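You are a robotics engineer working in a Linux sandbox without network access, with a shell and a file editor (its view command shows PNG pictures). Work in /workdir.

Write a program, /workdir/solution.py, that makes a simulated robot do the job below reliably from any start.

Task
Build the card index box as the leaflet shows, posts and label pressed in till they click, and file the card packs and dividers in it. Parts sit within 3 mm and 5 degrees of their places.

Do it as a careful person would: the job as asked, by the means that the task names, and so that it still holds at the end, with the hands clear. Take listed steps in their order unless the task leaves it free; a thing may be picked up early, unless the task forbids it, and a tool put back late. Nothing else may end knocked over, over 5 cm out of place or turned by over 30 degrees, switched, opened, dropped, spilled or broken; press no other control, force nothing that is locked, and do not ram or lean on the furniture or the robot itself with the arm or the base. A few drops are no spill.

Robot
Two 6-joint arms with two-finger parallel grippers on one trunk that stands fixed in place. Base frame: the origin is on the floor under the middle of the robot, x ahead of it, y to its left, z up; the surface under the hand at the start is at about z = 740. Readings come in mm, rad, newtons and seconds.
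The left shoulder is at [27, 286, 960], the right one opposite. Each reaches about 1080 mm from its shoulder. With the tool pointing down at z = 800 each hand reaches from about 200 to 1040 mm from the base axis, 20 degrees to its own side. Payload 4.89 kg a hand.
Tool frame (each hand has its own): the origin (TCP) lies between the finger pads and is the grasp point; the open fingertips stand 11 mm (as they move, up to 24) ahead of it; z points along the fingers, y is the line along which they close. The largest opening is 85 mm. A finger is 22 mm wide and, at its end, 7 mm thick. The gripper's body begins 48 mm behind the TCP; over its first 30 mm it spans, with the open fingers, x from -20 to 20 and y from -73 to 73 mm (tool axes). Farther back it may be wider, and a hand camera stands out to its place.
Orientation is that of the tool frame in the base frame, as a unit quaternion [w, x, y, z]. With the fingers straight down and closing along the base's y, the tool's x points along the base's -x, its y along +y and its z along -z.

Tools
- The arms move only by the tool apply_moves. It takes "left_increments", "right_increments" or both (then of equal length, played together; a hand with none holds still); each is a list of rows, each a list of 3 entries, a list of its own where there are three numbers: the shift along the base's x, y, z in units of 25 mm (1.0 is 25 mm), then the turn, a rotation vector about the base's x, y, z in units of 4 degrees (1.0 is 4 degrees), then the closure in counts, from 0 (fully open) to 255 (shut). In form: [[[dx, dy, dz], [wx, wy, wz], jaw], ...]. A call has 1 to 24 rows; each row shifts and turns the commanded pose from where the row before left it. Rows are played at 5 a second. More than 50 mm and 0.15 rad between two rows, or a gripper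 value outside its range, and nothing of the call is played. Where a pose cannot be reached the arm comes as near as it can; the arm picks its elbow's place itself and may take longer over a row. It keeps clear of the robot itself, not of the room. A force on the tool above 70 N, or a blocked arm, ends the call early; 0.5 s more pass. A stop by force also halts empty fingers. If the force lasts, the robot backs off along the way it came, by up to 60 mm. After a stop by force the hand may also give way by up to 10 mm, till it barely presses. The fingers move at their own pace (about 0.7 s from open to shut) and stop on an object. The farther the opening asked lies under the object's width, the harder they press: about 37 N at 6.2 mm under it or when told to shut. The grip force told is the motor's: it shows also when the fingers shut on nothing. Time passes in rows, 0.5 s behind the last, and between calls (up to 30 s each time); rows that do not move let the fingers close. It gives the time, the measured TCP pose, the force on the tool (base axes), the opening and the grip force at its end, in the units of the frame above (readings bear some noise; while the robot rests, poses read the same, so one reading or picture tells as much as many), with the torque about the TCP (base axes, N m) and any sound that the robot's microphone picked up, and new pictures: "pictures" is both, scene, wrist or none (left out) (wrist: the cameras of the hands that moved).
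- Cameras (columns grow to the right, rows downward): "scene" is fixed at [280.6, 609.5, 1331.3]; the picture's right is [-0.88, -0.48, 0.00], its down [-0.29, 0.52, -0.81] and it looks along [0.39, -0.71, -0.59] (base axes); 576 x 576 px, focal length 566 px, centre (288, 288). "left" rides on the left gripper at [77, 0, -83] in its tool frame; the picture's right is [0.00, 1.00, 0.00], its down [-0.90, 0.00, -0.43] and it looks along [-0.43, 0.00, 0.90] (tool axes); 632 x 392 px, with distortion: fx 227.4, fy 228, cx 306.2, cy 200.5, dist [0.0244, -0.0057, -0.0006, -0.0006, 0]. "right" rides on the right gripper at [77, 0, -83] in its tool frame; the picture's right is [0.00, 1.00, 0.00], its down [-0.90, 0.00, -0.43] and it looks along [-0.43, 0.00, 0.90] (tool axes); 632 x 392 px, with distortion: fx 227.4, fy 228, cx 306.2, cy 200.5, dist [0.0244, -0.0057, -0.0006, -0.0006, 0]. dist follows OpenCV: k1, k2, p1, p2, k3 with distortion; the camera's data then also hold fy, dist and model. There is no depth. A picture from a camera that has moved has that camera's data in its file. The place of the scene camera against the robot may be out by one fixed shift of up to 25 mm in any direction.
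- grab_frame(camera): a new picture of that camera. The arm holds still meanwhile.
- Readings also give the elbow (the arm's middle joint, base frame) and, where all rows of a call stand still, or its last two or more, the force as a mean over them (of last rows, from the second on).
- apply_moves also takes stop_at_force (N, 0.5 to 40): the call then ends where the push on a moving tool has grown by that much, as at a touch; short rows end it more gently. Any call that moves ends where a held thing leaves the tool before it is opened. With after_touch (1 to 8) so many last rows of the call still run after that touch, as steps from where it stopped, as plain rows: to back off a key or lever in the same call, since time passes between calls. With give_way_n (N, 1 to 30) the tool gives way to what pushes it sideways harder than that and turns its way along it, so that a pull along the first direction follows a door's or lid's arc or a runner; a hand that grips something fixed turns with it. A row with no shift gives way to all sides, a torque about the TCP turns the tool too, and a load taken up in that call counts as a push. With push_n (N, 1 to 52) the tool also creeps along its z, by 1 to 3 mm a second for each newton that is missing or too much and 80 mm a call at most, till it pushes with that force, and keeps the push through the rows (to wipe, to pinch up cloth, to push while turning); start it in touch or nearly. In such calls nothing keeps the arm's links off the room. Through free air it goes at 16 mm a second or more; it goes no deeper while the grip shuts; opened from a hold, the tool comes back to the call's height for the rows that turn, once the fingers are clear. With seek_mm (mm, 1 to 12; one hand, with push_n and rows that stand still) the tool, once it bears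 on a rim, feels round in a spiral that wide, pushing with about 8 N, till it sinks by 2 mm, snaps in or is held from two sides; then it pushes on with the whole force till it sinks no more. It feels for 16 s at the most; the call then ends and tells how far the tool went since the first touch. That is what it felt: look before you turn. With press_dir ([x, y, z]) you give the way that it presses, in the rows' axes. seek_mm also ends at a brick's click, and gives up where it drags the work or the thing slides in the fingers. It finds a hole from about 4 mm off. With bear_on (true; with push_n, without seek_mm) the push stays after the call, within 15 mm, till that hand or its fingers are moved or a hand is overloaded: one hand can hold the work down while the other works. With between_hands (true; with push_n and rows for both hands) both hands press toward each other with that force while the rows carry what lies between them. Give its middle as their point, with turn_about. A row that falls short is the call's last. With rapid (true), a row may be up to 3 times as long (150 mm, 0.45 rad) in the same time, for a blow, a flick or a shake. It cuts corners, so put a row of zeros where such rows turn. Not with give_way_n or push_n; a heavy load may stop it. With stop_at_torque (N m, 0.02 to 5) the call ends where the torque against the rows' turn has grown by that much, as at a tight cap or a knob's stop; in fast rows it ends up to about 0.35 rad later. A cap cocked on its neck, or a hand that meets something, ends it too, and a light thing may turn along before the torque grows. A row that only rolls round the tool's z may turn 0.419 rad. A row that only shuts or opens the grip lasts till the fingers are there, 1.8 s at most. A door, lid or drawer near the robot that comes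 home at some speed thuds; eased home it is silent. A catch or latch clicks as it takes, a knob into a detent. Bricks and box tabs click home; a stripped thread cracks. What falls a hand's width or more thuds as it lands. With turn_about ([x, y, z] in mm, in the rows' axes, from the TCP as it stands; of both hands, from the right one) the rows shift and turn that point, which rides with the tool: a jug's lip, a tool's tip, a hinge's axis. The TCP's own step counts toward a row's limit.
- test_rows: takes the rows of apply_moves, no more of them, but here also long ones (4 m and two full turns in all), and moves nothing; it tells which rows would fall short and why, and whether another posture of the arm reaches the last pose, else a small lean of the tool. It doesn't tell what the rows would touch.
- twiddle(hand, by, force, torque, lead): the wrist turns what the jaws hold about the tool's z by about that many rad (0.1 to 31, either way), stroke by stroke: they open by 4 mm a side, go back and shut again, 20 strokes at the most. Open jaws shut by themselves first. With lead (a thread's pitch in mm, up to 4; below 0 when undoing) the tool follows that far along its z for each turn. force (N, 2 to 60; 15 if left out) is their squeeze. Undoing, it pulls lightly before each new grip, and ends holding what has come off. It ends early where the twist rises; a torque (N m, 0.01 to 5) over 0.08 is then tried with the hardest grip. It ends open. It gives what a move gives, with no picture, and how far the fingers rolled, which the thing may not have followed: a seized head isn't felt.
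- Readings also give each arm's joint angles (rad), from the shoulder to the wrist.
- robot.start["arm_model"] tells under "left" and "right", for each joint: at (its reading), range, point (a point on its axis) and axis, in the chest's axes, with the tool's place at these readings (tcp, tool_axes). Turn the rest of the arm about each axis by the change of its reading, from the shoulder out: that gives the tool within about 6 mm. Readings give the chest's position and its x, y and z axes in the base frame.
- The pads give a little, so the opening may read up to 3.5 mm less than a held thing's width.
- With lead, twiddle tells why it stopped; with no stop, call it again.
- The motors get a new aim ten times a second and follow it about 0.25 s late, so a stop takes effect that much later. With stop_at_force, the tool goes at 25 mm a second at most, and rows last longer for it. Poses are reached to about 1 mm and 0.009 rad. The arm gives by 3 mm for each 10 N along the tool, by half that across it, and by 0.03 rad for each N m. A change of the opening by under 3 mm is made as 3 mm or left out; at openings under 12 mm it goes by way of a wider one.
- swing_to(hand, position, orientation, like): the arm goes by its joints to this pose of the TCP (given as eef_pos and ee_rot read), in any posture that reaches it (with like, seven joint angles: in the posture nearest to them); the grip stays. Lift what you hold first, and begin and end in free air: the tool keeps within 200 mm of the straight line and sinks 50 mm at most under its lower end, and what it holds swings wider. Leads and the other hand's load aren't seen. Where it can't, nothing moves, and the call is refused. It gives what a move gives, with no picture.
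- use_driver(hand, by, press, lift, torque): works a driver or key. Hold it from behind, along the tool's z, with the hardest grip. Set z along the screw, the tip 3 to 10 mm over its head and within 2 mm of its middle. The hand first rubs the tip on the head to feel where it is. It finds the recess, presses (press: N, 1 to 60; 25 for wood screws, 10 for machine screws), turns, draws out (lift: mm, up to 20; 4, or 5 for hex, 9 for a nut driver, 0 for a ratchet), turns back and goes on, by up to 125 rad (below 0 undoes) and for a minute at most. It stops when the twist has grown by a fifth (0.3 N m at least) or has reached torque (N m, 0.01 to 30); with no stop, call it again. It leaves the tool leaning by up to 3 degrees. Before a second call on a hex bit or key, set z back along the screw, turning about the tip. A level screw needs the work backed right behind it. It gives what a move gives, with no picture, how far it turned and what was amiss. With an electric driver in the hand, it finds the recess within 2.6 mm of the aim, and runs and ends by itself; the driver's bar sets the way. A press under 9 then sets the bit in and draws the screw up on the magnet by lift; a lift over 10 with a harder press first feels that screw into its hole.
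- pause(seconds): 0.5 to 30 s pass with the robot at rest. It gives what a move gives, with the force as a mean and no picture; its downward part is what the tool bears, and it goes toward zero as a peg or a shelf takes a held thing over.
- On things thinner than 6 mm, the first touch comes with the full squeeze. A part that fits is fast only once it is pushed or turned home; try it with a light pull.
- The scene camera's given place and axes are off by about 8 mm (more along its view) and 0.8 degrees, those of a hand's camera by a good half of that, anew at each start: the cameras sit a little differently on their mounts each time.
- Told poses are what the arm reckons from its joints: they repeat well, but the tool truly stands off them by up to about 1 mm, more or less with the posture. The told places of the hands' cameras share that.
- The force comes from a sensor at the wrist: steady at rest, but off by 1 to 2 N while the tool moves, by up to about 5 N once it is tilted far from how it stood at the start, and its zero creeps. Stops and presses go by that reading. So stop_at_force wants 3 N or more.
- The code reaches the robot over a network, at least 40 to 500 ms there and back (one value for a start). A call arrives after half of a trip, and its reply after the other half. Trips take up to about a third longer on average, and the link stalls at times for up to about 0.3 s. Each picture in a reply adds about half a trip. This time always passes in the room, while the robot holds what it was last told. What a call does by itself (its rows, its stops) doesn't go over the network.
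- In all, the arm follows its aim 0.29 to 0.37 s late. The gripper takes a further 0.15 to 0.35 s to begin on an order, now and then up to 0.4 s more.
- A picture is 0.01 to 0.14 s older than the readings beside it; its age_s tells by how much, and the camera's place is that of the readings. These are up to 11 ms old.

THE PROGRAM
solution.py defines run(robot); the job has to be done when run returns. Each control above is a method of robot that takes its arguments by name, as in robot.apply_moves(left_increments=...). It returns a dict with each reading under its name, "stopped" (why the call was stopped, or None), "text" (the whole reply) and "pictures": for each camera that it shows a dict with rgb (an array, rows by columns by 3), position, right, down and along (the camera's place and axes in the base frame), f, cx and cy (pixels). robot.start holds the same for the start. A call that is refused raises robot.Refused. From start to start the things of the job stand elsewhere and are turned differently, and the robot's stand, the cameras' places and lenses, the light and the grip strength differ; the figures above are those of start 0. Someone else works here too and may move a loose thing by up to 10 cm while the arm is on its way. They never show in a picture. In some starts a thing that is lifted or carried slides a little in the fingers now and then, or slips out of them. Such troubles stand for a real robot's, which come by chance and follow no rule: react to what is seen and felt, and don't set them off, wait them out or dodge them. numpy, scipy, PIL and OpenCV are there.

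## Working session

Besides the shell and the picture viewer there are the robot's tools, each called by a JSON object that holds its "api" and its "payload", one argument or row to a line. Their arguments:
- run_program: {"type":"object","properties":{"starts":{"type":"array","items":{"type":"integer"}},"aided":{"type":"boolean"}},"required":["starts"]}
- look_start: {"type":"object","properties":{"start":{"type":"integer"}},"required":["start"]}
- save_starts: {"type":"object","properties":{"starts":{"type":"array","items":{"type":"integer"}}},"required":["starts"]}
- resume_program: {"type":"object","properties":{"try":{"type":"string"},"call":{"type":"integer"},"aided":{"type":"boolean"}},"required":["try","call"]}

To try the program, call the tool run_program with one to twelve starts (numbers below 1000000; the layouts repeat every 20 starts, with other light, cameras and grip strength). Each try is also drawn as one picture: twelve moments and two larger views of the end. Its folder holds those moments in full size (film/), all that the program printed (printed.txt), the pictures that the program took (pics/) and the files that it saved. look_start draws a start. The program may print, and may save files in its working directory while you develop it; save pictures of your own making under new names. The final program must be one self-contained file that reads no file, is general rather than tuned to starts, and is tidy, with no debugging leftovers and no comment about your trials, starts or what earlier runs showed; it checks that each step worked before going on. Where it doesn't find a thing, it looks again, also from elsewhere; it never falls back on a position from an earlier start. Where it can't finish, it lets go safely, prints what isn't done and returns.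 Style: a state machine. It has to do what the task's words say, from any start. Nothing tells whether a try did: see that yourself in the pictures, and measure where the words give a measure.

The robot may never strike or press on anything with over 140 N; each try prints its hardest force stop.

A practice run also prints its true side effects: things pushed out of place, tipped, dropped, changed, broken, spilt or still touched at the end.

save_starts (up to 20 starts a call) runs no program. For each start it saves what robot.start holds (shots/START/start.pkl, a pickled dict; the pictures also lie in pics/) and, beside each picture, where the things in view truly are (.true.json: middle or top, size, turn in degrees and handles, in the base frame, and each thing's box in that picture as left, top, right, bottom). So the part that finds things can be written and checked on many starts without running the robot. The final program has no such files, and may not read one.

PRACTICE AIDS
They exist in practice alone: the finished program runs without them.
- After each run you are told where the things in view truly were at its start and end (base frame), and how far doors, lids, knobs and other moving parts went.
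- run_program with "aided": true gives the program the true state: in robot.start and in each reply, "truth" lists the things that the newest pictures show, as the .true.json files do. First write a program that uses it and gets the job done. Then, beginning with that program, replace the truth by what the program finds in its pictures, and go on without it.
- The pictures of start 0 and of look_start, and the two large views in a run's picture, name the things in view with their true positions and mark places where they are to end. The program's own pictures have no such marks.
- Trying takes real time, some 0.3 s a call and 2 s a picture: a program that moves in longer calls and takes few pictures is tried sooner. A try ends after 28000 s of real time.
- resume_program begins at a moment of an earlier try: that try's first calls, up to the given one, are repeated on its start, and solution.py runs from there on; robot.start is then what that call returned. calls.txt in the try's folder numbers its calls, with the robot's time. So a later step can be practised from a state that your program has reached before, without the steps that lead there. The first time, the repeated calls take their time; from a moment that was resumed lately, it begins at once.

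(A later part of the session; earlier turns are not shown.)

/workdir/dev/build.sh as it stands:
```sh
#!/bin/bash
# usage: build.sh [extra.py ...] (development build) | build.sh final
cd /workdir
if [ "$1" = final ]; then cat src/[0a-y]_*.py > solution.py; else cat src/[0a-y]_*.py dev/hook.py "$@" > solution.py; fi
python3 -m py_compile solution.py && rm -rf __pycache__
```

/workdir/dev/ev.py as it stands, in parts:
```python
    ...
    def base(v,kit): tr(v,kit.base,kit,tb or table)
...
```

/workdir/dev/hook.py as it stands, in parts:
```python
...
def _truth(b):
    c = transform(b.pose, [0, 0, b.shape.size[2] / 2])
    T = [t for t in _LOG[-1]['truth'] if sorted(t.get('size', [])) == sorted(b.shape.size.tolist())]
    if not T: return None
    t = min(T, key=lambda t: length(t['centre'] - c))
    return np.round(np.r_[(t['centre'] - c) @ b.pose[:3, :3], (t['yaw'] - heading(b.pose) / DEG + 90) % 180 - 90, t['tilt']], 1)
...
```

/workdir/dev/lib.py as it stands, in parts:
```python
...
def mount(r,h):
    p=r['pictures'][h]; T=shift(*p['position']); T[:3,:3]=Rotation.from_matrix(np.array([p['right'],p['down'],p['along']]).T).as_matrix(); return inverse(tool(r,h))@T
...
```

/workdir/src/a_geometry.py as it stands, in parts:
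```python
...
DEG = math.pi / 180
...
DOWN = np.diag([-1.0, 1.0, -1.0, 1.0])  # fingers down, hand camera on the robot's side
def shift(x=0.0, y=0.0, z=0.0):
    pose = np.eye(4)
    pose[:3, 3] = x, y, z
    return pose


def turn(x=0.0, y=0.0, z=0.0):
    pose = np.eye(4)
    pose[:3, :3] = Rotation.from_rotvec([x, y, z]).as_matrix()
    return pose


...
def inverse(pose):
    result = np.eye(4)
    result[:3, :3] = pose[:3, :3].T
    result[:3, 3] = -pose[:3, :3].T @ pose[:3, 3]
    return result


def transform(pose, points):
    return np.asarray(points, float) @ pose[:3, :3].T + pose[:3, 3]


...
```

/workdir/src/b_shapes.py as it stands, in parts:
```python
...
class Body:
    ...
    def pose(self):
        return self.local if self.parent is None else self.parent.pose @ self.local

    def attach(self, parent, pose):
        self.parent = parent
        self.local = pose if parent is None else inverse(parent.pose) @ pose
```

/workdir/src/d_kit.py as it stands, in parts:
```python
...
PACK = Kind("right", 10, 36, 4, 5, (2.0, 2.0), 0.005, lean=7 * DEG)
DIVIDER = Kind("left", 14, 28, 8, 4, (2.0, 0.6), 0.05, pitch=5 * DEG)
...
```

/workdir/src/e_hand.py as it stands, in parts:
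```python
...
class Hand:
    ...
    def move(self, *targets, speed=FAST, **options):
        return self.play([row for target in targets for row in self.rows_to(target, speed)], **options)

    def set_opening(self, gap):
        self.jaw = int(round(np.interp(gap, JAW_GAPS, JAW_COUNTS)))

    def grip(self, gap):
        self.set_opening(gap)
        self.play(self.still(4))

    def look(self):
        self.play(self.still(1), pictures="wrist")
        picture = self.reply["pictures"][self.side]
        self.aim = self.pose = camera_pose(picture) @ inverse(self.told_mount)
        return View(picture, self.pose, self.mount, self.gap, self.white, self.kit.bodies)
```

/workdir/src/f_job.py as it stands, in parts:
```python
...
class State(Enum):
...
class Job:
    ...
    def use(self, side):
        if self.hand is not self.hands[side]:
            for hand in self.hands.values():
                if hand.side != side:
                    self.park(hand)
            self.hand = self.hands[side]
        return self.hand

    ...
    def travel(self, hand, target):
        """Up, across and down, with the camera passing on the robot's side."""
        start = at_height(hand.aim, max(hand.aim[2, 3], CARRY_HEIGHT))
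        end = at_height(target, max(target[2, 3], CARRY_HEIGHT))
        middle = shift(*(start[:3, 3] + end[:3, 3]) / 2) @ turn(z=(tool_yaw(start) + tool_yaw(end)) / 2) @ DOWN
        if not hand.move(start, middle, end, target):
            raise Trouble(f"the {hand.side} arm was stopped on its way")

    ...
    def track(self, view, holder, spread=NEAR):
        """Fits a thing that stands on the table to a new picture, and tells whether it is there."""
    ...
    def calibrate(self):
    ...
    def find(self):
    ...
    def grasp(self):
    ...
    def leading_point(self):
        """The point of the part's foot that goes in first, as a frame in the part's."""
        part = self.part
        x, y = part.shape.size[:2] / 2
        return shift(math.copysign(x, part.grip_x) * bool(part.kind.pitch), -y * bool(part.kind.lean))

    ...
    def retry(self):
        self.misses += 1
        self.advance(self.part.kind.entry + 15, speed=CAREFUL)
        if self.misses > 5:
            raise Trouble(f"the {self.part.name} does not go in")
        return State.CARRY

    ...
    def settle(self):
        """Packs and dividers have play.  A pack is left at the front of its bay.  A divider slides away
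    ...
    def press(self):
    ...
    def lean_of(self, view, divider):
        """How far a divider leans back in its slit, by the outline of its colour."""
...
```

```bash
cd /workdir; cat src/f_job.py
```

```text
# --------------------------------------------------------------------------
# The job
# --------------------------------------------------------------------------

CARRY_HEIGHT = 975.0  # of the TCP: whatever it holds clears all things on the table
PARKING = (600.0, 400.0, 1120.0)
SURVEY_HEIGHT = 1140.0  # of the camera
CALIBRATION_VIEWS = ((0, 0), (85, 18), (85, -12), (0, 18), (-85, -12), (-85, 18))  # yaw and tilt, degrees

# How far a thing that stands on the table may be from where it was thought to be
ON_TABLE = (20, 20, 0.05, 0.0002, 0.0002, 0.2)
UNCALIBRATED = (20, 20, 10, 0.03, 0.03, 0.2)
NEAR = (8, 8, 3, 0, 0, 0.05)
WIDE = (14, 14, 8, 0, 0, 0.06)
CORNER_INSET = 4.0
ACROSS = [(0, y, 0) for y in (-1, 1, -2, 2)]
AROUND = [(0, 0, 0), (0.8, 0, 0), (-0.8, 0, 0), (0, 0.5, 0), (0, -0.5, 0), (0, 0, 0.5), (0, 0, -0.5), (1.6, 0, 0), (-1.6, 0, 0)]
IN_HAND = (0.4, 0.05, 0.02, 0.0005, 0.002, 0.0005)


class State(Enum):
    CALIBRATE = auto()
    NEXT_STEP = auto()
    FIND = auto()
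    GRASP = auto()
    CARRY = auto()
    GAUGE = auto()
    ALIGN = auto()
    INSERT = auto()
    FEEL = auto()
    SEAT = auto()
    SETTLE = auto()
    RELEASE = auto()
    PRESS = auto()
    CHECK = auto()
    LOST = auto()
    FINISH = auto()
    DONE = auto()


def tool_yaw(pose):
    return heading(pose @ DOWN)


def at_height(pose, z):
    return shift(z=z - pose[2, 3]) @ pose


class Job:
    def __init__(self, robot):
        self.kit = Kit()
        self.base = self.kit.base
        self.hands = {side: Hand(robot, side, self.kit) for side in ("right", "left")}
        self.hand = self.part = None
        self.reseats = 0

    def run(self):
        state = State.CALIBRATE
        try:
            while state is not State.DONE:
                try:
                    state = getattr(self, state.name.lower())()
                except Slipped:
                    state = State.LOST
        except Trouble as trouble:
            print(f"Stopped: {trouble}.")

    # ---- moving about

    def use(self, side):
        if self.hand is not self.hands[side]:
            for hand in self.hands.values():
                if hand.side != side:
                    self.park(hand)
            self.hand = self.hands[side]
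        return self.hand

    def park(self, hand):
        self.travel(hand, shift(PARKING[0], PARKING[1] * hand.sign, PARKING[2]) @ DOWN)

    def travel(self, hand, target):
        """Up, across and down, with the camera passing on the robot's side."""
        start = at_height(hand.aim, max(hand.aim[2, 3], CARRY_HEIGHT))
        end = at_height(target, max(target[2, 3], CARRY_HEIGHT))
        middle = shift(*(start[:3, 3] + end[:3, 3]) / 2) @ turn(z=(tool_yaw(start) + tool_yaw(end)) / 2) @ DOWN
        if not hand.move(start, middle, end, target):
            raise Trouble(f"the {hand.side} arm was stopped on its way")

    # ---- finding things

    def group(self, holder):
        return [holder] + self.kit.on(holder)

    def score(self, view, holder, support):
        shares = [view.paint_share(body) for body in self.group(holder) if body.paint is not None]
        return support + np.mean([share or 0.0 for share in shares])

    def search(self, holder):
        """Looks over the table, from one place after another, for a thing that stands on it."""
        hand, rest = self.hand, shift(z=TABLE)
        across = 0 if holder is self.base else 220 * hand.sign
        if not hand.holding:
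            hand.set_opening(85)
        for x, y in ((650, 0), (740, 0), (560, 0), (650, 130), (650, -130)):
            tool = turn(y=12 * DEG) @ DOWN
            self.travel(hand, shift(*([x, across + y, SURVEY_HEIGHT] - transform(tool, hand.mount[:3, 3]))) @ tool)
            view = hand.look()
            if not hand.white.any():
                hand.white = view.white = np.median(chroma(view.rgb[:len(view.rgb) // 2]), axis=(0, 1))
            if self.search_view(view, holder, rest):
                return
        raise Trouble(f"the {holder.name} was not found")

    def search_view(self, view, holder, rest):
        before, holder.local = holder.local, rest
        bodies = self.group(holder)
        if holder is self.base:
            moves = [move @ turn(z=quarter * 90 * DEG) for move in outline_matches(view, holder, 2)
                     for quarter in range(4)]
        else:
            moves = paint_matches(view, [b for b in bodies if b.paint is not None and length(b.paint) > 0.3], 3)
        results = []
        for move in moves:
            holder.local = move @ rest
            support = fit(view, bodies, holder, (20, 20, 5, 0.01, 0.01, 0.2), WIDE)
            results.append((self.score(view, holder, support), support, holder.local))
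        score, support, best = max(results, key=lambda result: result[0])
        found = support > (0.75 if holder is self.base else 0.5) and score > 1.1
        holder.local = levelled(best, TABLE) if found else before
        return found

    def track(self, view, holder, spread=NEAR):
        """Fits a thing that stands on the table to a new picture, and tells whether it is there."""
        before = holder.local
        holder.local = levelled(before, TABLE)
        bodies = [holder] + [part for part in self.kit.on(holder) if part.kind.sway < 0.04]
        support = fit(view, bodies, holder, ON_TABLE, spread)
        found = support > (0.55 if holder is self.base else 0.45)
        if not found:
            holder.local = before
        return found

    def calibrate_hand(self):
        hand, samples, views = self.hand, [], []
        for yaw, tilt in CALIBRATION_VIEWS:
            tool = turn(z=yaw * DEG) @ turn(y=tilt * DEG) @ DOWN
            focus = hand.mount[:3, 3] + 190 * np.array([-math.sin(12 * DEG), 0, math.cos(12 * DEG)])
            target = shift(*(transform(self.base.pose, [0, 0, BASE_TOP]) - transform(tool, focus))) @ tool
            if samples:
                hand.move(target)
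            else:
                self.travel(hand, target)
            view = hand.look()
            self.base.local = levelled(self.base.pose, TABLE)
            if fit(view, [self.base], self.base, UNCALIBRATED, WIDE) < 0.7:
                return False
            samples.append((view.tool, inverse(view.camera) @ self.base.pose))
            hand.mount, self.base.local, misfit = solve_mount(samples, hand.told_mount, TABLE)
            if misfit > 0.8:
                return False
            views.append(view)
        for view in views:
            view.camera = view.tool @ hand.mount
        hand.mount = shift(y=-np.median([finger_offset(view) for view in views])) @ hand.mount
        return True

    # ---- states

    def calibrate(self):
        for side in ("left", "right"):
            hand = self.use(side)
            for _ in range(4):
                hand.mount = hand.told_mount
                self.search(self.base)
                if self.calibrate_hand():
                    break
            else:
                raise Trouble(f"the {side} camera could not be calibrated")
        return State.NEXT_STEP

    def next_step(self):
        waiting = [part for part in self.kit.parts if not part.done]
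        if not waiting:
            return State.FINISH
        self.part = waiting[0]
        self.use(self.part.kind.side)
        self.misses = 0
        return State.FIND

    def grip_pose(self):
        """The tool in the part's frame, turned so that the camera is on the robot's side at the seat."""
        part = self.part
        height = part.shape.size[2] - part.kind.depth + fingertip_reach(part.shape.size[1])
        grips = [shift(part.grip_x, 0, height) @ turn(z=yaw) @ DOWN for yaw in (0, math.pi)]
        return min(grips, key=lambda grip: max(abs(tool_yaw(self.base.pose @ part.seat @ grip)),
                                               abs(tool_yaw(part.pose @ grip)) - 30 * DEG))

    def fit_standing(self, view, part):
        """Fits a part that stands in a slot or on the table."""
        sway = part.kind.sway
        return fit(view, [part], part, (part.kind.slack[0] / 2, 1, 0.02, sway, 0.0002, 0.01),
                   (part.kind.slack[0] / 2, 2, 0, 1.2 * sway, 0, 0.01))

    def find(self):
        hand, part = self.hand, self.part
        if not part.known:
            self.search(part.parent)
        self.grip = self.grip_pose()
        hand.set_opening(part.kind.opening)
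        above = levelled(part.pose, part.pose[2, 3]) @ shift(-part.grip_x, 0, 45) @ self.grip
        aside = -50 * np.sign(above[0, 1])
        self.travel(hand, above @ shift(-35 if part.shape.size[0] > 100 else 0, aside, 0))
        view = hand.look()
        if part.parent is None:
            if not self.track(view, part):
                self.search(part)
                return State.FIND
            return State.GRASP
        if not self.track(view, part.parent):
            self.search(part.parent)
            return State.FIND
        if part.parent is self.base:
            return State.GRASP
        part.local = part.slot
        support = self.fit_standing(view, part)
        if support < 0.4 and (view.paint_share(part) or 0) < 0.3:
            part.parent = part.local = None
            self.search(part)
            return State.FIND
        return State.GRASP

    def grasp(self):
        hand, part = self.hand, self.part
        upright = levelled(part.pose, part.pose[2, 3])
        target = upright @ self.grip
        hand.move(shift(z=45) @ target, speed=25)
        if not hand.move(target, speed=5, stop_at_force=8):
            raise Trouble(f"the fingers met something at the {part.name}")
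        hand.grip(0)
        hand.holding, seated = True, part.parent is self.base
        x, _, z = (inverse(upright) @ hand.pose)[:3, 3] - self.grip[:3, 3]
        part.parent, part.local = hand, inverse(shift(x, 0, z) @ self.grip)
        self.held = part.local
        if seated:
            return State.SETTLE
        hand.move(shift(z=20) @ hand.aim, speed=5)
        return State.CARRY

    def leading_point(self):
        """The point of the part's foot that goes in first, as a frame in the part's."""
        part = self.part
        x, y = part.shape.size[:2] / 2
        return shift(math.copysign(x, part.grip_x) * bool(part.kind.pitch), -y * bool(part.kind.lean))

    def goal(self, height):
        """Where the part is on its way in, this far from the seat."""
        kind, lead = self.part.kind, self.leading_point()
        end = np.sign(lead[0, 3])
        slant = shift(-end * CORNER_INSET, 3 * kind.lean) @ turn(x=kind.lean, y=end * kind.pitch)
        rim = shift(z=kind.entry)
        return self.base.pose @ self.part.seat @ lead @ rim @ slant @ shift(z=height) @ inverse(rim) @ inverse(lead)

    def tool_for(self, height):
        return self.goal(height) @ inverse(self.part.local)

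    def height_over_seat(self):
        return (inverse(self.base.pose @ self.part.seat) @ self.part.pose @ self.leading_point())[2, 3]

    def fit_held(self, view):
        self.part.local = self.held
        return fit(view, [self.part], self.part, IN_HAND, None, shift(*self.grip[:3, 3]))

    def carry(self):
        self.travel(self.hand, self.tool_for(CARRY_HEIGHT - self.tool_for(0)[2, 3]))
        view = self.hand.look()
        self.fit_held(view)
        if not self.track(view, self.base):
            self.search(self.base)
            return State.CARRY
        return State.GAUGE

    def gauge(self):
        """Touches the rim beside the seat, which tells how far the part sticks out of the fingers."""
        hand, part = self.hand, self.part
        entry, beside = part.kind.entry, shift(y=-3.5)
        hand.move(self.goal(entry + 16) @ beside @ inverse(part.local), speed=10, stop_at_force=5)
        self.line_up(self.goal(entry + 12) @ beside, 0.6)
        if self.advance(entry - 4, speed=GENTLE, stop_at_force=4):
            return self.retry()
        slide = self.height_over_seat() - entry
        if abs(slide) > 0.8:
            part.local = self.held = self.held @ shift(z=-slide)
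        return State.ALIGN

    def align(self):
        hand, part = self.hand, self.part
        hand.move(shift(z=4) @ hand.aim, self.tool_for(part.kind.entry + 8), speed=10)
        view = hand.look()
        self.fit_held(view)
        if not self.track(view, self.base):
            return State.CARRY
        return State.INSERT

    def line_up(self, goal, tolerance=0.25):
        """Corrects the aim until the readings put the part's foot at the goal."""
        hand, part, lead = self.hand, self.part, self.leading_point()
        half = part.shape.size[0] / 2
        for attempt in range(6):
            error = to_vector(inverse(part.pose @ lead) @ goal @ lead)
            skew = abs(error[5]) * half
            if attempt and max(abs(error[0]) / 1.5, abs(error[1]), skew, abs(error[2]) / 4) < tolerance:
                return
            error[3:5] *= length(error[3:5]) > 0.5 * DEG
            error[5] *= skew > 0.2
            aim = part.pose @ lead @ from_vector(error) @ inverse(part.pose @ lead) @ hand.aim
            hand.move(shift(z=4) @ aim, aim, speed=6)

    def advance(self, height, **options):
        """Moves the part along its own length, till it is this high over the seat."""
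        step = self.part.pose[:3, 2] * (height - self.height_over_seat())
        return self.hand.move(shift(*step) @ self.hand.aim, **options)

    def entered(self):
        return self.height_over_seat() < self.part.kind.entry - 2.5

    def retry(self):
        self.misses += 1
        self.advance(self.part.kind.entry + 15, speed=CAREFUL)
        if self.misses > 5:
            raise Trouble(f"the {self.part.name} does not go in")
        return State.CARRY

    def poke(self, x=0.0, y=0.0, skew=0.0):
        kind = self.part.kind
        self.line_up(self.goal(kind.entry + 2) @ shift(x, y) @ turn(z=2 * skew / self.part.shape.size[0]))
        self.advance(kind.entry - 5.5, speed=GENTLE, stop_at_force=kind.push)
        return self.entered()

    def insert(self):
        self.hand.clicked = False
        return State.SEAT if self.poke() else State.FEEL

    def feel(self):
        hand, part = self.hand, self.part
        if part.kind.clicks:
            hand.play(hand.still(2), push_n=8, seek_mm=4)
        else:
            any(self.poke(*offset) for offset in (ACROSS if part.kind.pitch else AROUND))
        return State.SEAT if self.entered() else self.retry()

    def seat(self):
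        hand, part = self.hand, self.part
        if part.kind.pitch:
            lead = self.leading_point()
            end = np.sign(lead[0, 3])
            self.advance(2.5, speed=2)
            along = (self.base.pose @ part.seat)[:3, 0] * end
            hand.move(shift(*along * (CORNER_INSET + 1.5)) @ hand.aim, speed=0.5, stop_at_force=3)
            corner = part.pose @ lead @ shift(z=part.kind.entry - self.height_over_seat())
            level = corner @ turn(y=-end * part.kind.pitch / 3) @ inverse(corner)
            hand.move(level @ hand.aim, level @ level @ hand.aim, level @ level @ level @ hand.aim)
        if self.height_over_seat() > 8:
            self.advance(4, speed=3, stop_at_force=9)
        self.advance(-2, speed=1, stop_at_force=part.kind.push + 2)
        if not hand.clicked and self.height_over_seat() > (5.5 if part.kind.clicks else 2.0):
            return self.retry()
        return State.SETTLE if part.kind in (PACK, DIVIDER) else State.RELEASE

    def settle(self):
        """Packs and dividers have play.  A pack is left at the front of its bay.  A divider slides away
        unless it is left all but upright, against the back wall of its slit."""
        hand, part = self.hand, self.part
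        if not self.track(hand.look(), self.base):
            return self.retry()
        seat, lead = self.base.pose @ part.seat, self.leading_point()
        x = transform(inverse(seat), part.pose[:3, 3])[0]
        if part.kind is PACK:
            goal = seat @ shift(x, -1.0, 0.3) @ lead @ turn(x=part.kind.lean) @ inverse(lead)
        else:
            goal = seat @ shift(x, 2.0, 0.5) @ turn(x=0.3 * DEG)
        target = goal @ inverse(part.local)
        hand.move(target, speed=1)
        for _ in range(5):
            error = target[:3, 3] - hand.pose[:3, 3]
            if abs(error @ seat[:3, 1]) < 0.35 and abs(error[2]) < 0.6:
                break
            hand.move(shift(*error) @ hand.aim, speed=1)
        return State.RELEASE

    def release(self):
        hand, part = self.hand, self.part
        part.attach(self.base, part.pose)
        hand.holding = False
        hand.grip(part.shape.size[1] + (4 if part.kind.lean else 6))
        hand.move(hand.aim @ shift(z=-part.kind.depth - 6), speed=5)
        if part.kind.clicks and not hand.clicked:
            return State.PRESS
        return State.CHECK

    def press(self):
        hand, part = self.hand, self.part
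        hand.grip(0)
        top = self.base.pose @ part.seat @ shift(z=part.shape.size[2] + fingertip_reach(0))
        hand.move(at_height(hand.aim, top[2, 3] - 1), speed=3, stop_at_force=5)
        for force in (14, 22, 30, 38, 46, 52):
            if not hand.clicked:
                relief = shift(*hand.force[:2] / SIDE_STIFFNESS)
                hand.play(hand.rows_to(relief @ hand.aim, FAST) + hand.still(6), push_n=force)
        hand.move(shift(z=30) @ hand.aim, speed=CAREFUL)
        if not hand.clicked:
            raise Trouble(f"the {part.name} does not click")
        return State.CHECK

    def lean_of(self, view, divider):
        """How far a divider leans back in its slit, by the outline of its colour."""
        mask, results = view.mask(divider.paint), []
        for lean in np.arange(-7, 7.1, 0.25) * DEG:
            rim = shift(z=divider.kind.entry)
            divider.local = divider.seat @ rim @ shift(y=0.4 * np.sign(lean)) @ turn(x=-lean) @ inverse(rim)
            support = Edges(view, [divider], 1.5).support() + Edges(mask, [divider], 1.5).support()
            results.append((support, lean, divider.local))
        support, lean, divider.local = max(results, key=lambda result: result[0])
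        return lean

    def check(self):
        hand, part = self.hand, self.part
        part.local, part.done = part.seat, True
        if part.kind in (PACK, DIVIDER):
            tool = turn(y=15 * DEG) @ DOWN
            eye = transform(self.base.pose, [0, part.seat[1, 3] - 55, 290])
            self.travel(hand, shift(*(eye - transform(tool, hand.mount[:3, 3]))) @ tool)
        else:
            hand.move(shift(z=35) @ hand.aim)
        view = hand.look()
        self.track(view, self.base)
        for divider in self.kit.on(self.base):
            if divider.kind is DIVIDER:
                divider.done = -1 * DEG < self.lean_of(view, divider) < 3.2 * DEG
                self.reseats += not divider.done
        if self.reseats > 5:
            raise Trouble("the dividers do not stay upright")
        return State.NEXT_STEP

    def lost(self):
        part = self.part
        part.parent, part.local = part.rack, part.slot
        return State.FIND

    def finish(self):
        for hand in self.hands.values():
            self.park(hand)
        return State.DONE


def run(robot):
    Job(robot).run()
```

```bash
cd /workdir; cat dev/hook.py dev/lib.py dev/flow.py dev/brief.py dev/show.py dev/x4.py dev/x5.py dev/slides.py dev/draw.py
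```

```text
# ======================= development hooks =======================
import pickle as _pk, time as _tm
np.set_printoptions(precision=2, suppress=True, linewidth=220)
_LOG = []; _N = [0]; _J = [None]; _T0 = _tm.process_time()
_QUIET = []; _TX = []
def _p(*a):
    _QUIET.append(' '.join(str(x) for x in a))
def _snap(kit):
    return {b.name: (getattr(b.parent, 'name', getattr(b.parent, 'side', None)), None if b.local is None else b.local.copy()) for b in kit.bodies}
def _v(T):
    v = to_vector(T); return np.r_[v[:3], v[3:] / DEG]
_fit0 = fit
def fit(view, bodies, moved, sigma, *a, **k):
    before = moved.local
    s = _fit0(view, bodies, moved, sigma, *a, **k)
    _p('      fit', moved.name, len(bodies), 'sup %.2f' % s, _v(inverse(before) @ moved.local))
    if _LOG: _LOG[-1]['after'] = _snap(_J[0].kit)
    return s
_solve0 = solve_mount
def solve_mount(*a):
    r = _solve0(*a); _p('      mount', _v(inverse(a[1]) @ r[0]), 'z %.1f misfit %.2f' % (r[1][2, 3], r[2])); return r
_look0 = Hand.look
def _look(self, *a, **k):
    v = _look0(self, *a, **k)
    pic = {k: x for k, x in self.reply['pictures'][self.side].items() if k != 'rgb'}
    _LOG.append(dict(call=_N[0], side=self.side, pic=pic, tool=v.tool, mount=self.mount, gap=v.gap, white=v.white, before=_snap(self.kit),
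                     after=_snap(self.kit), truth=self.reply.get('truth'), part=getattr(_J[0].part, 'name', None)))
    _p('    look', len(_LOG) - 1)
    return v
Hand.look = _look
class _Robot:
    def __init__(s, r): s._r = r; s.start = r.start; s.Refused = r.Refused
    def __getattr__(s, n):
        f = getattr(s._r, n)
        def g(**k):
            r = f(**k); _N[0] += 1
            for h in ('left', 'right'):
                if h + '_increments' in k:
                    H = _J[0].hands[h]; P = np.array(r[h + '_eef_pos'])
                    snd = {a: b for a, b in r.items() if not a.startswith(('left', 'right', 'chest')) and a not in ('text', 'stopped', 'truth', 'pictures', 'time_s')}; _TX.append((_N[0], r['text']))
                    _p('   #%d t%.0f' % (_N[0], r['time_s']), h[0], len(k[h + '_increments']), {a: b for a, b in k.items() if 'incr' not in a and a != 'pictures'} or '',
                       P, 'e', P - H.aim[:3, 3], 'F', np.array(r[h + '_wrist_force']), 'T', np.array(r[h + '_ft_torque']), 'gap', r[h + '_finger_gap'], r[h + '_gripper_force'], (r['stopped'] or '').replace('the force on the tool changed by as much as was asked', 'touch')[:60], snd or '')
            return r
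        return g
def _wrap(name):
    f = getattr(Job, name)
    def g(self):
        _p(name.upper(), getattr(self.part, 'name', ''))
        r = f(self)
        if self.part is not None and self.part.known and self.base.known and name in ('align', 'press', 'check', 'release'):
            _p('  -> off seat', _v(inverse(self.base.pose @ self.part.seat) @ self.part.pose))
        if name in ('find', 'carry', 'align', 'check') and _LOG and _LOG[-1]['truth'] and self.part.known:
            _p('  -> truth', _truth(self.part), 'base', _truth(self.base))
        return r
    setattr(Job, name, g)
def _truth(b):
    c = transform(b.pose, [0, 0, b.shape.size[2] / 2])
    T = [t for t in _LOG[-1]['truth'] if sorted(t.get('size', [])) == sorted(b.shape.size.tolist())]
    if not T: return None
    t = min(T, key=lambda t: length(t['centre'] - c))
    return np.round(np.r_[(t['centre'] - c) @ b.pose[:3, :3], (t['yaw'] - heading(b.pose) / DEG + 90) % 180 - 90, t['tilt']], 1)
for _s in State:
    if hasattr(Job, _s.name.lower()): _wrap(_s.name.lower())
def run(robot):
    job = _J[0] = Job(_Robot(robot))
    try:
        _DEV(job) if '_DEV' in globals() else job.run()
    finally:
        _pk.dump(_LOG, open('log.pkl', 'wb')); open('trace.txt', 'w').write('\n'.join(_QUIET) + '\n')
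        open('texts.txt', 'w').write('\n'.join('#%d\n%s' % t for t in _TX))
        print('cpu %.0f s, %d calls, %d looks' % (_tm.process_time() - _T0, _N[0], len(_LOG)))

_h0 = Job.height_over_seat
def _h(self):
    L = self.leading_point(); v = _v(inverse(self.base.pose @ self.part.seat @ L) @ self.part.pose @ L)
    line = '    at %s' % v
    if _QUIET[-1] != line: _p(line)
    return _h0(self)
Job.height_over_seat = _h

_l0 = Job.lean_of
def _l(self, view, d):
    r = _l0(self, view, d); _LOG[-1]['after'] = _snap(self.kit)
    _p('    lean', d.name, '%.2f' % (r / DEG), 'sup %.2f %.2f' % (Edges(view, [d], 1.5).support(), Edges(view.mask(d.paint), [d], 1.5).support()), _truth(d) if _LOG[-1]['truth'] else '')
    return r
Job.lean_of = _l
import sys,pickle,time,types,glob,numpy as np
sys.path.insert(0,'/workdir/dev'); from draw import *
np.set_printoptions(precision=2,suppress=True,linewidth=200)
S=types.ModuleType('S'); sys.modules['S']=S
exec(compile(''.join(open(f).read() for f in sorted(glob.glob('/workdir/src/[a-y]_*.py'))),'S','exec'),S.__dict__)
globals().update({k:v for k,v in S.__dict__.items() if k[0]!='_'})
def tool(r,h):
    q=r[h+'_ee_rot']; T=shift(*r[h+'_eef_pos']); T[:3,:3]=Rotation.from_quat([*q[1:],q[0]]).as_matrix(); return T
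def mount(r,h):
    p=r['pictures'][h]; T=shift(*p['position']); T[:3,:3]=Rotation.from_matrix(np.array([p['right'],p['down'],p['along']]).T).as_matrix(); return inverse(tool(r,h))@T
class Log:
    def __init__(s,run):
        s.run=run if run.startswith('/') else '/workdir/runs/'+run; s.L=pickle.load(open(s.run+'/log.pkl','rb')); s.kit=Kit()
        s.files=[f for f in sorted(glob.glob(s.run+'/pics/*.png'),key=lambda f:int(f.split('/')[-1].split('_')[0])) if not f.split('/')[-1].startswith('000_')]
    def view(s,i,when='after'):
        e=s.L[i]; K=s.kit; names={b.name:b for b in K.bodies}
        hand=types.SimpleNamespace(pose=e['tool'],side=e['side'])
        for n,(p,loc) in e[when].items():
            b=names[n]; b.parent=None if p is None else names.get(p,hand); b.local=loc
        pic=dict(e['pic']); pic['rgb']=cv2.imread(s.files[i])[:,:,::-1]
        s.n=names; s.e=e
        return View(pic,e['tool'],e['mount'],e['gap'],e['white'],K.bodies)
    def show(s,i,Z=2,crop=None,when='after',only=None):
        v=s.view(i,when); im=overlay(S,v,[b for b in s.kit.bodies if only is None or any(o in b.name for o in only)],Z,crop)
        im=np.ascontiguousarray(im); cv2.putText(im,'%d %s'%(i,s.e['part']),(5,20),0,.7,(255,255,0),2); return im
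import sys,glob,re
for d in sorted(glob.glob('/workdir/runs/%s_start*'%sys.argv[1]),key=lambda d:int(d.split('start')[1])):
    out=[];cur=[];name=''
    for l in open(d+'/trace.txt'):
        if l[0]==' ' or not l.strip(): continue
        w=l.split()
        if w[0]=='NEXT_STEP':
            if cur and ''.join(cur) not in ('FGCgAISRK','FGCgAISRPK','FGCgAISsRK','c'): out.append(name+':'+''.join(cur))
            cur=[]; continue
        name=' '.join(w[1:]); cur.append({'CHECK':'K','CALIBRATE':'c','FINISH':'end','FEEL':'f','GAUGE':'g','SETTLE':'s'}.get(w[0],w[0][0]) if w[0] in 'CHECK CALIBRATE FINISH FIND GRASP CARRY ALIGN INSERT RELEASE PRESS FEEL SEAT GAUGE SETTLE'.split() else '('+w[0].lower()+')')
    out.append(name+':'+''.join(cur))
    print(d.split('_start')[1],' | '.join(out),'||',open(d+'/printed.txt').read().strip().replace('\n',' '))
import sys,re
t=open(sys.argv[1]+'/trace.txt').read().split('\n')
pat=sys.argv[2] if len(sys.argv)>2 else '.'
cur=''
for l in t:
    if l and l[0]!=' ': cur=l
    if not re.search(pat,cur): continue
    l=re.sub(r"\{'stopped in row.*?\"\}?$|; the commanded pose.*",'',l)
    l=re.sub(r" T \[.*?\]",'',l); l=re.sub(r' +',' ',l).replace('[ ','[').replace(' ]',']').replace("stopped in row","ROW").replace("'stop_at_force'","saf")
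    if l.startswith(' look'): print(l.strip(),end=':'); continue
    if re.match(r' #\d+ t\d+ . 1 \[',l): continue
    print(l[:200])
from lib import *
# show.py run i,j,k [Z] [x0,y0,x1,y1]
g=Log(sys.argv[1]); Z=int(sys.argv[3]) if len(sys.argv)>3 else 2
crop=[int(a) for a in sys.argv[4].split(',')] if len(sys.argv)>4 else None
ims=[g.show(int(i),Z,crop) for i in sys.argv[2].split(',')]
tile(ims,'/workdir/pics/a.png',max(1,min(len(ims),2000//ims[0].shape[1])))

def _fetch(job, name, until=State.RELEASE):
    job.part = [p for p in job.kit.parts if p.name == name][0]; job.use(job.part.kind.side); job.misses = 0
    st = State.FIND
    while st is not until: st = getattr(job, st.name.lower())()
def _lean(job, d):
    hand = job.hand
    tool = turn(y=15 * DEG) @ DOWN
    eye = transform(job.base.pose, [0, d.seat[1, 3] - 55, 290])
    job.travel(hand, shift(*(eye - transform(tool, hand.mount[:3, 3]))) @ tool)
    v = hand.look(); job.track(v, job.base)
    return '%.2f/%d' % (job.lean_of(v, d) / DEG, _truth(d)[4])
def _DEV(job):
    job.calibrate()
    _fetch(job, 'green divider', State.SETTLE); hand, part = job.hand, job.part
    dy = (part.local @ inverse(job.held))
    for i, (t, pre) in enumerate([(1.5, -3), (0.5, -3), (1.0, -3), (2.0, -3), (0, -3), (-0.5, -3), (2.5, -3), (3.5, -3), (1.0, 0), (0.5, 0)]):
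        seat = job.base.pose @ part.seat
        x = transform(inverse(seat), part.pose[:3, 3])[0]
        H = job.grip[2, 3]
        def at(foot, top, z): return seat @ shift(x, foot, z) @ turn(x=-(top - foot) / H) @ inverse(part.local)
        hand.aim = hand.pose
        if pre: hand.move(at(0.9, pre, 1.5), speed=1.5)
        hand.move(at(0.7, t, 1.5), speed=1.5)
        for k in range(3):
            e = transform(inverse(seat), transform(part.pose, [0, 0, H]))[1] - t
            if abs(e) < 0.2: break
            hand.move(shift(*seat[:3, 1] * -e) @ hand.aim)
        job.advance(-0.7, speed=1, stop_at_force=3)
        hand.play(hand.still(3))
        top = transform(inverse(seat), transform(part.pose, [0, 0, H]))[1]
        F = hand.force @ seat[:3, :3]; roll = _v(inverse(seat) @ part.pose)[3]
        job.release()
        l1 = _lean(job, part); hand.robot.pause(seconds=25); l2 = _lean(job, part)
        print('t %.1f pre %d top %.2f roll %.2f' % (t, pre, top, roll), 'F', F, l1, l2)
        job.find(); 
        up = levelled(part.pose, part.pose[2, 3]); target = up @ job.grip
        hand.move(shift(z=45) @ target, speed=25); hand.move(target, speed=5, stop_at_force=8); hand.grip(0)
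        xx, _, z = (inverse(up) @ hand.pose)[:3, 3] - job.grip[:3, 3]
        part.parent, part.local = hand, dy @ inverse(shift(xx, 0, z) @ job.grip)
    job.release()

def _DEV(job):
    for p in job.kit.parts:
        if p.kind not in (PACK, DIVIDER): p.done = True
    job.run()
from lib import *
import re
for d in sorted(sum([glob.glob('/workdir/runs/%s_start*'%a) for a in sys.argv[1:]],[])):
    try: L=pickle.load(open(d+'/log.pkl','rb'))
    except: continue
    K=Kit(); N={b.name:b for b in K.bodies}; n=0; out=[]; seen=set()
    for i,e in enumerate(L):
        for nm,(p,loc) in e['after'].items():
            if p in('left','right') and p==e['side'] and e['truth']:
                b=N[nm]; T=e['tool']@loc; c=transform(T,[0,0,b.shape.size[2]/2])
                C=[t for t in e['truth'] if sorted(t.get('size',[]))==sorted(b.shape.size.tolist())]
                if not C: continue
                t=min(C,key=lambda t:length(t['centre']-c)); dv=(t['centre']-c)@T[:3,:3]
                tilt=math.degrees(math.acos(min(1,T[2,2]))); seen.add(nm)
                if abs(dv[0])>2.2 or abs(dv[2])>1.3 or abs(t['tilt']-tilt)>1.5: out.append('%d %s %s tilt %d/%.0f'%(i,nm,dv.round(1),t['tilt'],tilt))
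    tr=open(d+'/trace.txt').read()
    print(d[-11:],len(seen),'parts; lost:',re.findall(r'LOST (.*)',tr),out[:6])
import numpy as np, cv2
def overlay(S,view,bodies,Z=2,crop=None):
    im=cv2.resize(np.clip(view.rgb*1.2,0,255).astype(np.uint8),None,fx=Z,fy=Z,interpolation=cv2.INTER_CUBIC)
    for b in bodies:
        if not b.known: continue
        e=S.Edges(view,[b],1.5)
        if not len(e.points): continue
        off,st=e.peaks(1.5); px=view.project(e.points)[0]
        for p,o,s,x in zip(px,off,st,e.expected):
            c=(0,255,0) if s>0 and abs(o)<.8 else (255,0,0)
            if not x: c=(0,200,255) if c[1] else (255,0,255)
            cv2.circle(im,tuple(np.rint(((p+.5)*Z-.5)*8).astype(int)),4 if Z<3 else 8,c,-1,cv2.LINE_AA,3)
    if crop: im=im[crop[1]*Z:crop[3]*Z,crop[0]*Z:crop[2]*Z]
    return im
def tile(ims,fn,n=2):
    H=max(i.shape[0] for i in ims); W=max(i.shape[1] for i in ims)
    a=[np.pad(i,((0,H-i.shape[0]),(0,W-i.shape[1]),(0,0))) for i in ims]
    while len(a)%n: a.append(a[0]*0)
    cv2.imwrite(fn,np.vstack([np.hstack(a[i:i+n]) for i in range(0,len(a),n)])[:,:,::-1])
```

View /workdir/start0/pics/000_scene.png

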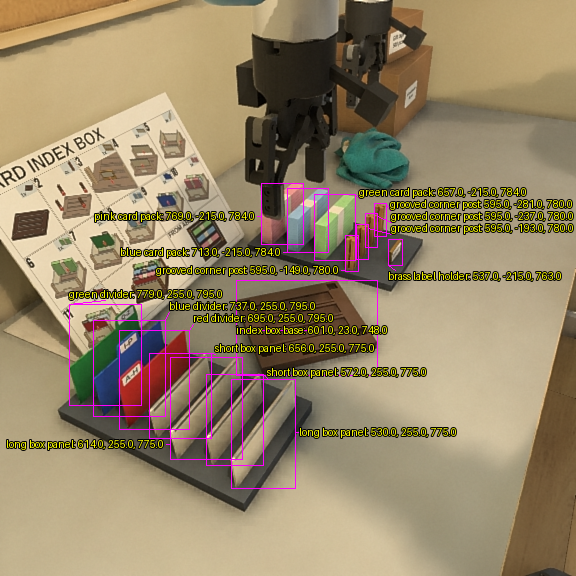

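```bash
cd /workdir; ls runs/018_start11 runs/018_start11/film; python3 dev/flow.py 018 | cut -c1-600; cat runs/017_start11/printed.txt runs/017_start19/printed.txt; cat start0/pics/000_scene.json | head -50; ls shots/0 shots/0/pics
```

```text
runs/018_start11:
calls.txt
film
film.png
log.pkl
pics
printed.txt
solution.py
texts.txt
trace.txt

runs/018_start11/film:
00_0s.png
01_52s.png
02_105s.png
03_164s.png
04_264s.png
05_416s.png
06_651s.png
07_808s.png
08_1006s.png
09_1246s.png
10_1533s.png
11_1887s.png
7 red divider:FGsRK | red divider:FGsRK | red divider:FGsRK | red divider:end || cpu 20 s, 243 calls, 55 looks
10 green pack:FG(lost)FGCgAISsRK | green divider:FGsRK | green divider:FGsRK | red divider:FGsRK || Stopped: the dividers do not stay upright. cpu 20 s, 248 calls, 56 looks
11 green divider:FGC(lost)FGC(lost)FFFFFFFFFFFFFFFFFFFFFFFFFFFFFFFFFFFFFFFFFFFFFFFFFFFFFFFFFFFFFFFFFFFFFFFFFFFFFFFFFFFFFFFFFFFFFFFFFFFFFFFFFFFFFFFFFFFFFFFFFFFFFFFFFFFFGCgCgCgCgCgCg || Stopped: the green divider does not go in. cpu 128 s, 671 calls, 306 looks
19 green divider:FGsRK | blue divider:FGsRK | blue divider:FGsRK | blue divider:FGsRK | blue divider:FGsRK || Stopped: the dividers do not stay upright. cpu 20 s, 232 calls, 56 looks
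t 1.5 pre -3 top 1.48 roll -0.33 F [0.33 0.14 1.19] 6.25/6 6.25/6
t 0.5 pre -3 top 0.81 roll 0.02 F [ 0.37 -0.8   1.71] 0.75/1 0.75/1
t 1.0 pre -3 top 0.26 roll 0.01 F [ 0.41 -0.62  2.39] 0.75/1 0.75/1
t 2.0 pre -3 top 1.79 roll -1.01 F [ 0.34  0.18 -0.31] 1.25/1 1.25/1
t 0.0 pre -3 top 0.06 roll 0.47 F [ 0.33 -0.7  -0.04] 2.50/2 2.50/2
t -0.5 pre -3 top -0.90 roll 0.48 F [0.2  0.7  0.07] -6.00/6 -6.00/6
t 2.5 pre -3 top 2.20 roll -0.90 F [ 1.31 -0.23  1.96] 1.75/1 1.50/1
t 3.5 pre -3 top 3.46 roll -1.36 F [ 0.05 -0.34  0.37] 6.25/6 6.00/6
t 1.0 pre 0 top 1.27 roll -0.33 F [ 1.14 -0.31  2.29] 2.75/3 2.75/3
t 0.5 pre 0 top 0.67 roll -0.21 F [0.25 0.23 1.04] 0.50/1 0.50/1
cpu 13 s, 233 calls, 48 looks
t 1.5 pre -3 top 1.54 roll -0.60 F [ 0.64 -0.36  1.96] 1.00/1 1.00/1
t 0.5 pre -3 top 0.77 roll 0.33 F [ 0.09 -1.09  2.  ] 2.25/2 2.50/2
t 1.0 pre -3 top 1.36 roll -0.13 F [ 0.25 -0.59  0.8 ] 0.75/1 0.75/1
t 2.0 pre -3 top 1.69 roll -0.46 F [-0.13 -0.79  1.63] 1.00/1 1.00/1
t 0.0 pre -3 top 0.04 roll 0.34 F [ 0.05 -0.54  2.82] 6.00/6 6.25/6
t -0.5 pre -3 top -0.86 roll 0.57 F [ 0.97 -0.42  2.65] -6.00/6 -6.00/6
t 2.5 pre -3 top 2.50 roll -1.07 F [ 0.47 -0.41  0.1 ] 2.00/2 2.00/2
t 3.5 pre -3 top 3.69 roll -1.40 F [ 0.22 -0.97  2.13] 6.25/6 6.25/6
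t 1.0 pre 0 top 0.28 roll -0.23 F [ 0.67 -0.56  2.97] 6.25/6 6.25/6
t 0.5 pre 0 top 0.43 roll -0.00 F [ 0.76 -0.52  0.32] -6.00/6 -6.00/6
cpu 13 s, 227 calls, 48 looks
{"position": [280.6, 609.5, 1331.3], "right": [-0.8751, -0.484, 0.0], "down": [-0.286, 0.5171, -0.8067], "along": [0.3904, -0.7059, -0.5909], "f": 565.7, "cx": 288.0, "cy": 288.0, "age_s": 0.037}shots/0:
pics
start.pkl

shots/0/pics:
000_left.json
000_left.png
000_left.true.json
000_right.json
000_right.png
000_right.true.json
000_scene.json
000_scene.png
000_scene.true.json
```

```bash
cd /workdir; python3 - <<'E'
import pickle
s=pickle.load(open('shots/0/start.pkl','rb'))
for h in ('left','right'):
    m=s['arm_model'][h]
    for j in (m['joints'] if isinstance(m,dict) and 'joints' in m else m):
        print(h,j)
import cv2; print(cv2.__version__, hasattr(cv2,'createLineSegmentDetector'))
E
cat shots/0/pics/000_scene.true.json | head -c 1200; echo; sed -n 1,30p runs/018_start11/texts.txt | cut -c1-600
```

```text
left at
left range
left point
left axis
left slides
left tcp
left tool_axes
right at
right range
right point
right axis
right slides
right tcp
right tool_axes
4.12.0 True
{"time_s": 0.0, "things": [{"name": "index box base", "centre": [601.0, 23.0, 748.0], "size": [178.0, 167.0, 16.0], "yaw": -134.0, "tilt": 0, "foot_top_z": [740.0, 756.0], "box": [236, 280, 377, 375]}, {"name": "long box panel", "centre": [530.0, 255.0, 775.0], "size": [141.0, 3.0, 58.0], "yaw": -90.0, "tilt": 2, "foot_top_z": [746.0, 804.0], "box": [231, 379, 295, 488]}, {"name": "short box panel", "centre": [572.0, 255.0, 775.0], "size": [115.0, 3.0, 58.0], "yaw": -90.0, "tilt": 2, "foot_top_z": [746.0, 804.0], "box": [206, 374, 263, 465]}, {"name": "long box panel", "centre": [614.0, 255.0, 775.0], "size": [141.0, 3.0, 58.0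], "yaw": -90.0, "tilt": 3, "foot_top_z": [746.0, 804.0], "box": [170, 357, 242, 459]}, {"name": "short box panel", "centre": [656.0, 255.0, 775.0], "size": [115.0, 3.0, 58.0], "yaw": -90.0, "tilt": 2, "foot_top_z": [746.0, 804.0], "box": [149, 353, 211, 438]}, {"name": "red divider", "centre": [695.0, 255.0, 795.0], "size": [127.0, 2.0, 98.0], "yaw": -90.0, "tilt": 2, "foot_top_z": [746.0, 844.0], "box": [119, 330, 189, 429]}, {"name": "blue divider", "centre": [737.0, 255.0, 795.0], "size": [127.0, 2.0, 98.0], "yaw": -90.0, "tilt": 2, "foot_top_z": [746.0, 8
#1
time_s: 2.0
left_eef_pos: [517.4, 215.1, 1060.6]
left_ee_rot: [0.0, 0.0, 1.0, 0.0]
left_wrist_force: [-0.1, 0.0, -0.1]
left_ft_torque: [0.0, 0.0, 0.01]
left_finger_gap: 85.3
left_gripper_force: 0.2
left_joint angles: [0.15, 0.0, 0.0, 1.784, 1.784, 1.571, 0.15]
left_elbow: [58.9, 413.1, 1384.9]
right_eef_pos: [600.2, -400.7, 1120.3]
right_ee_rot: [0.001, 0.0, 1.0, 0.001]
right_wrist_force: [0.1, 0.3, -0.7]
right_ft_torque: [-0.02, 0.01, 0.0]
right_finger_gap: 85.3
right_gripper_force: 0.1
right_joint angles: [-0.215, 0.075, 0.0, 1.552, 1.627, 1.569, -0.215]
right_elbow: [92.0, -420.0, 1383.9]
right joints allow a turn about the tool's z of: [3.142, -2.793]
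chest position: [0.1, -0.2, 959.9]
chest axes: [[1.0, -0.0001, 0.0], [0.0001, 1.0, 0.0], [0.0, 0.0, 1.0]]
#2
time_s: 4.7
left_eef_pos: [708.5, 0.1, 1042.4]
left_ee_rot: [-0.104, 0.0, 0.995, 0.002]
left_wrist_force: [0.0, -0.3, -0.2]
left_ft_torque: [0.02, 0.02, 0.0]
left_finger_gap: 85.3
left_gripper_force: 0.0
left_joint angles: [0.377, 0.848, 0.0, 0.576, 1.227, 1.497, 0.37]
```

```bash
cd /workdir; python3 - <<'E'
import re
p='src/f_job.py'; s=open(p).read()
a=s.index('    def settle(self):'); b=s.index('    def press(self):')
s=s[:a]+'''    def settle(self):
        """A pack has play in its bay.  It is left at the front, clear of the divider behind it."""
        hand, part = self.hand, self.part
        if not self.track(hand.look(), self.base):
            return self.retry()
        seat, lead = self.base.pose @ part.seat, self.leading_point()
        x = transform(inverse(seat), part.pose[:3, 3])[0]
        goal = seat @ shift(x, -1.0, 0.3) @ lead @ turn(x=part.kind.lean) @ inverse(lead)
        hand.home_in(goal @ inverse(part.local), speed=1)
        return State.RELEASE

    def release(self):
        hand, part = self.hand, self.part
        part.attach(self.base, part.pose)
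        hand.holding = False
        hand.grip(part.shape.size[1] + (4 if part.kind.lean else 6))
        if part.kind is DIVIDER:
            return State.STRAIGHTEN
        hand.move(hand.aim @ shift(z=-part.kind.depth - 6), speed=5)
        if part.kind.clicks and not hand.clicked:
            return State.PRESS
        return State.CHECK

    def straighten(self):
        """A divider stays upright only with its foot against the back wall of its slit.  The open
        fingers tip it forward, which levers the foot there, and then raise it."""
        hand, part = self.hand, self.part
        part.local = part.seat
        self.track(hand.look(), self.base)
        lever, play = part.shape.size[2] - part.kind.depth - part.kind.entry, hand.gap / 2 - part.shape.size[1] / 2
        for lean in (TIPPED, UPRIGHT):
            target = part.pose @ shift(y=np.sign(lean) * (SLIT_PLAY + play) + lever * lean) @ self.grip
            hand.move(part.pose @ shift(y=lever * lean) @ self.grip, speed=4)
            hand.home_in(target, speed=1.5)
        clear = part.pose @ shift(y=SLIT_PLAY + lever * UPRIGHT) @ self.grip
        hand.move(clear, shift(z=part.kind.depth + 6) @ clear, speed=4)
        return State.CHECK

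'''+s[b:]
s=s.replace("return State.SETTLE if part.kind in (PACK, DIVIDER) else State.RELEASE","return State.SETTLE if part.kind is PACK else State.RELEASE")
s=s.replace("    PRESS = auto()\n","    STRAIGHTEN = auto()\n    PRESS = auto()\n")
s=s.replace("IN_HAND = (","SLIT_PLAY = 0.4  # on each side of a divider\nTIPPED, UPRIGHT = -5.6 * DEG, 0.5 * DEG  # leans of a divider, toward the back\nIN_HAND = (")
s=s.replace('''        hand.grip(0)
        hand.holding, seated = True, part.parent is self.base
''','''        if part.parent is self.base:
            return State.STRAIGHTEN
        hand.grip(0)
        hand.holding = True
''').replace('''        if seated:
            return State.SETTLE
''','')
open(p,'w').write(s)
p='src/e_hand.py'; s=open(p).read()
s=s.replace('''    def set_opening(self''','''    def home_in(self, target, speed):
        """Moves to the target, and makes up for what the arm falls short of it."""
        self.move(target, speed=speed)
        for _ in range(4):
            error = target[:3, 3] - self.pose[:3, 3]
            if np.all(np.abs(error @ target[:3, :3]) < (1.0, 0.35, 0.6)):
                break
            self.move(shift(*error) @ self.aim, speed=speed)

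    def set_opening(self''')
open(p,'w').write(s)
E
cat > dev/x6.py <<'E'

def _fetch(job, name, until):
    job.part = [p for p in job.kit.parts if p.name == name][0]; job.use(job.part.kind.side); job.misses = 0
    st = State.FIND
    while st is not until: st = getattr(job, st.name.lower())()
def _lean(job, d):
    hand = job.hand
    tool = turn(y=15 * DEG) @ DOWN
    eye = transform(job.base.pose, [0, d.seat[1, 3] - 55, 290])
    job.travel(hand, shift(*(eye - transform(tool, hand.mount[:3, 3]))) @ tool)
    v = hand.look(); job.track(v, job.base)
    return '%.2f/%d' % (job.lean_of(v, d) / DEG, _truth(d)[4])
def _DEV(job):
    global UPRIGHT
    job.calibrate()
    _fetch(job, 'green divider', State.CHECK); hand, part = job.hand, job.part
    print('first', _lean(job, part))
    for u in (0.5, 0.01, 1.0, 1.5, 0.5, 2.0, 0.01, 1.0):
        UPRIGHT = u * DEG
        job.find(); job.grasp(); job.straighten()
        l1 = _lean(job, part); hand.robot.pause(seconds=15); l2 = _lean(job, part)
        print('u %.1f' % u, l1, l2)
E
dev/build.sh dev/x6.py
```

```text
(no output)
```

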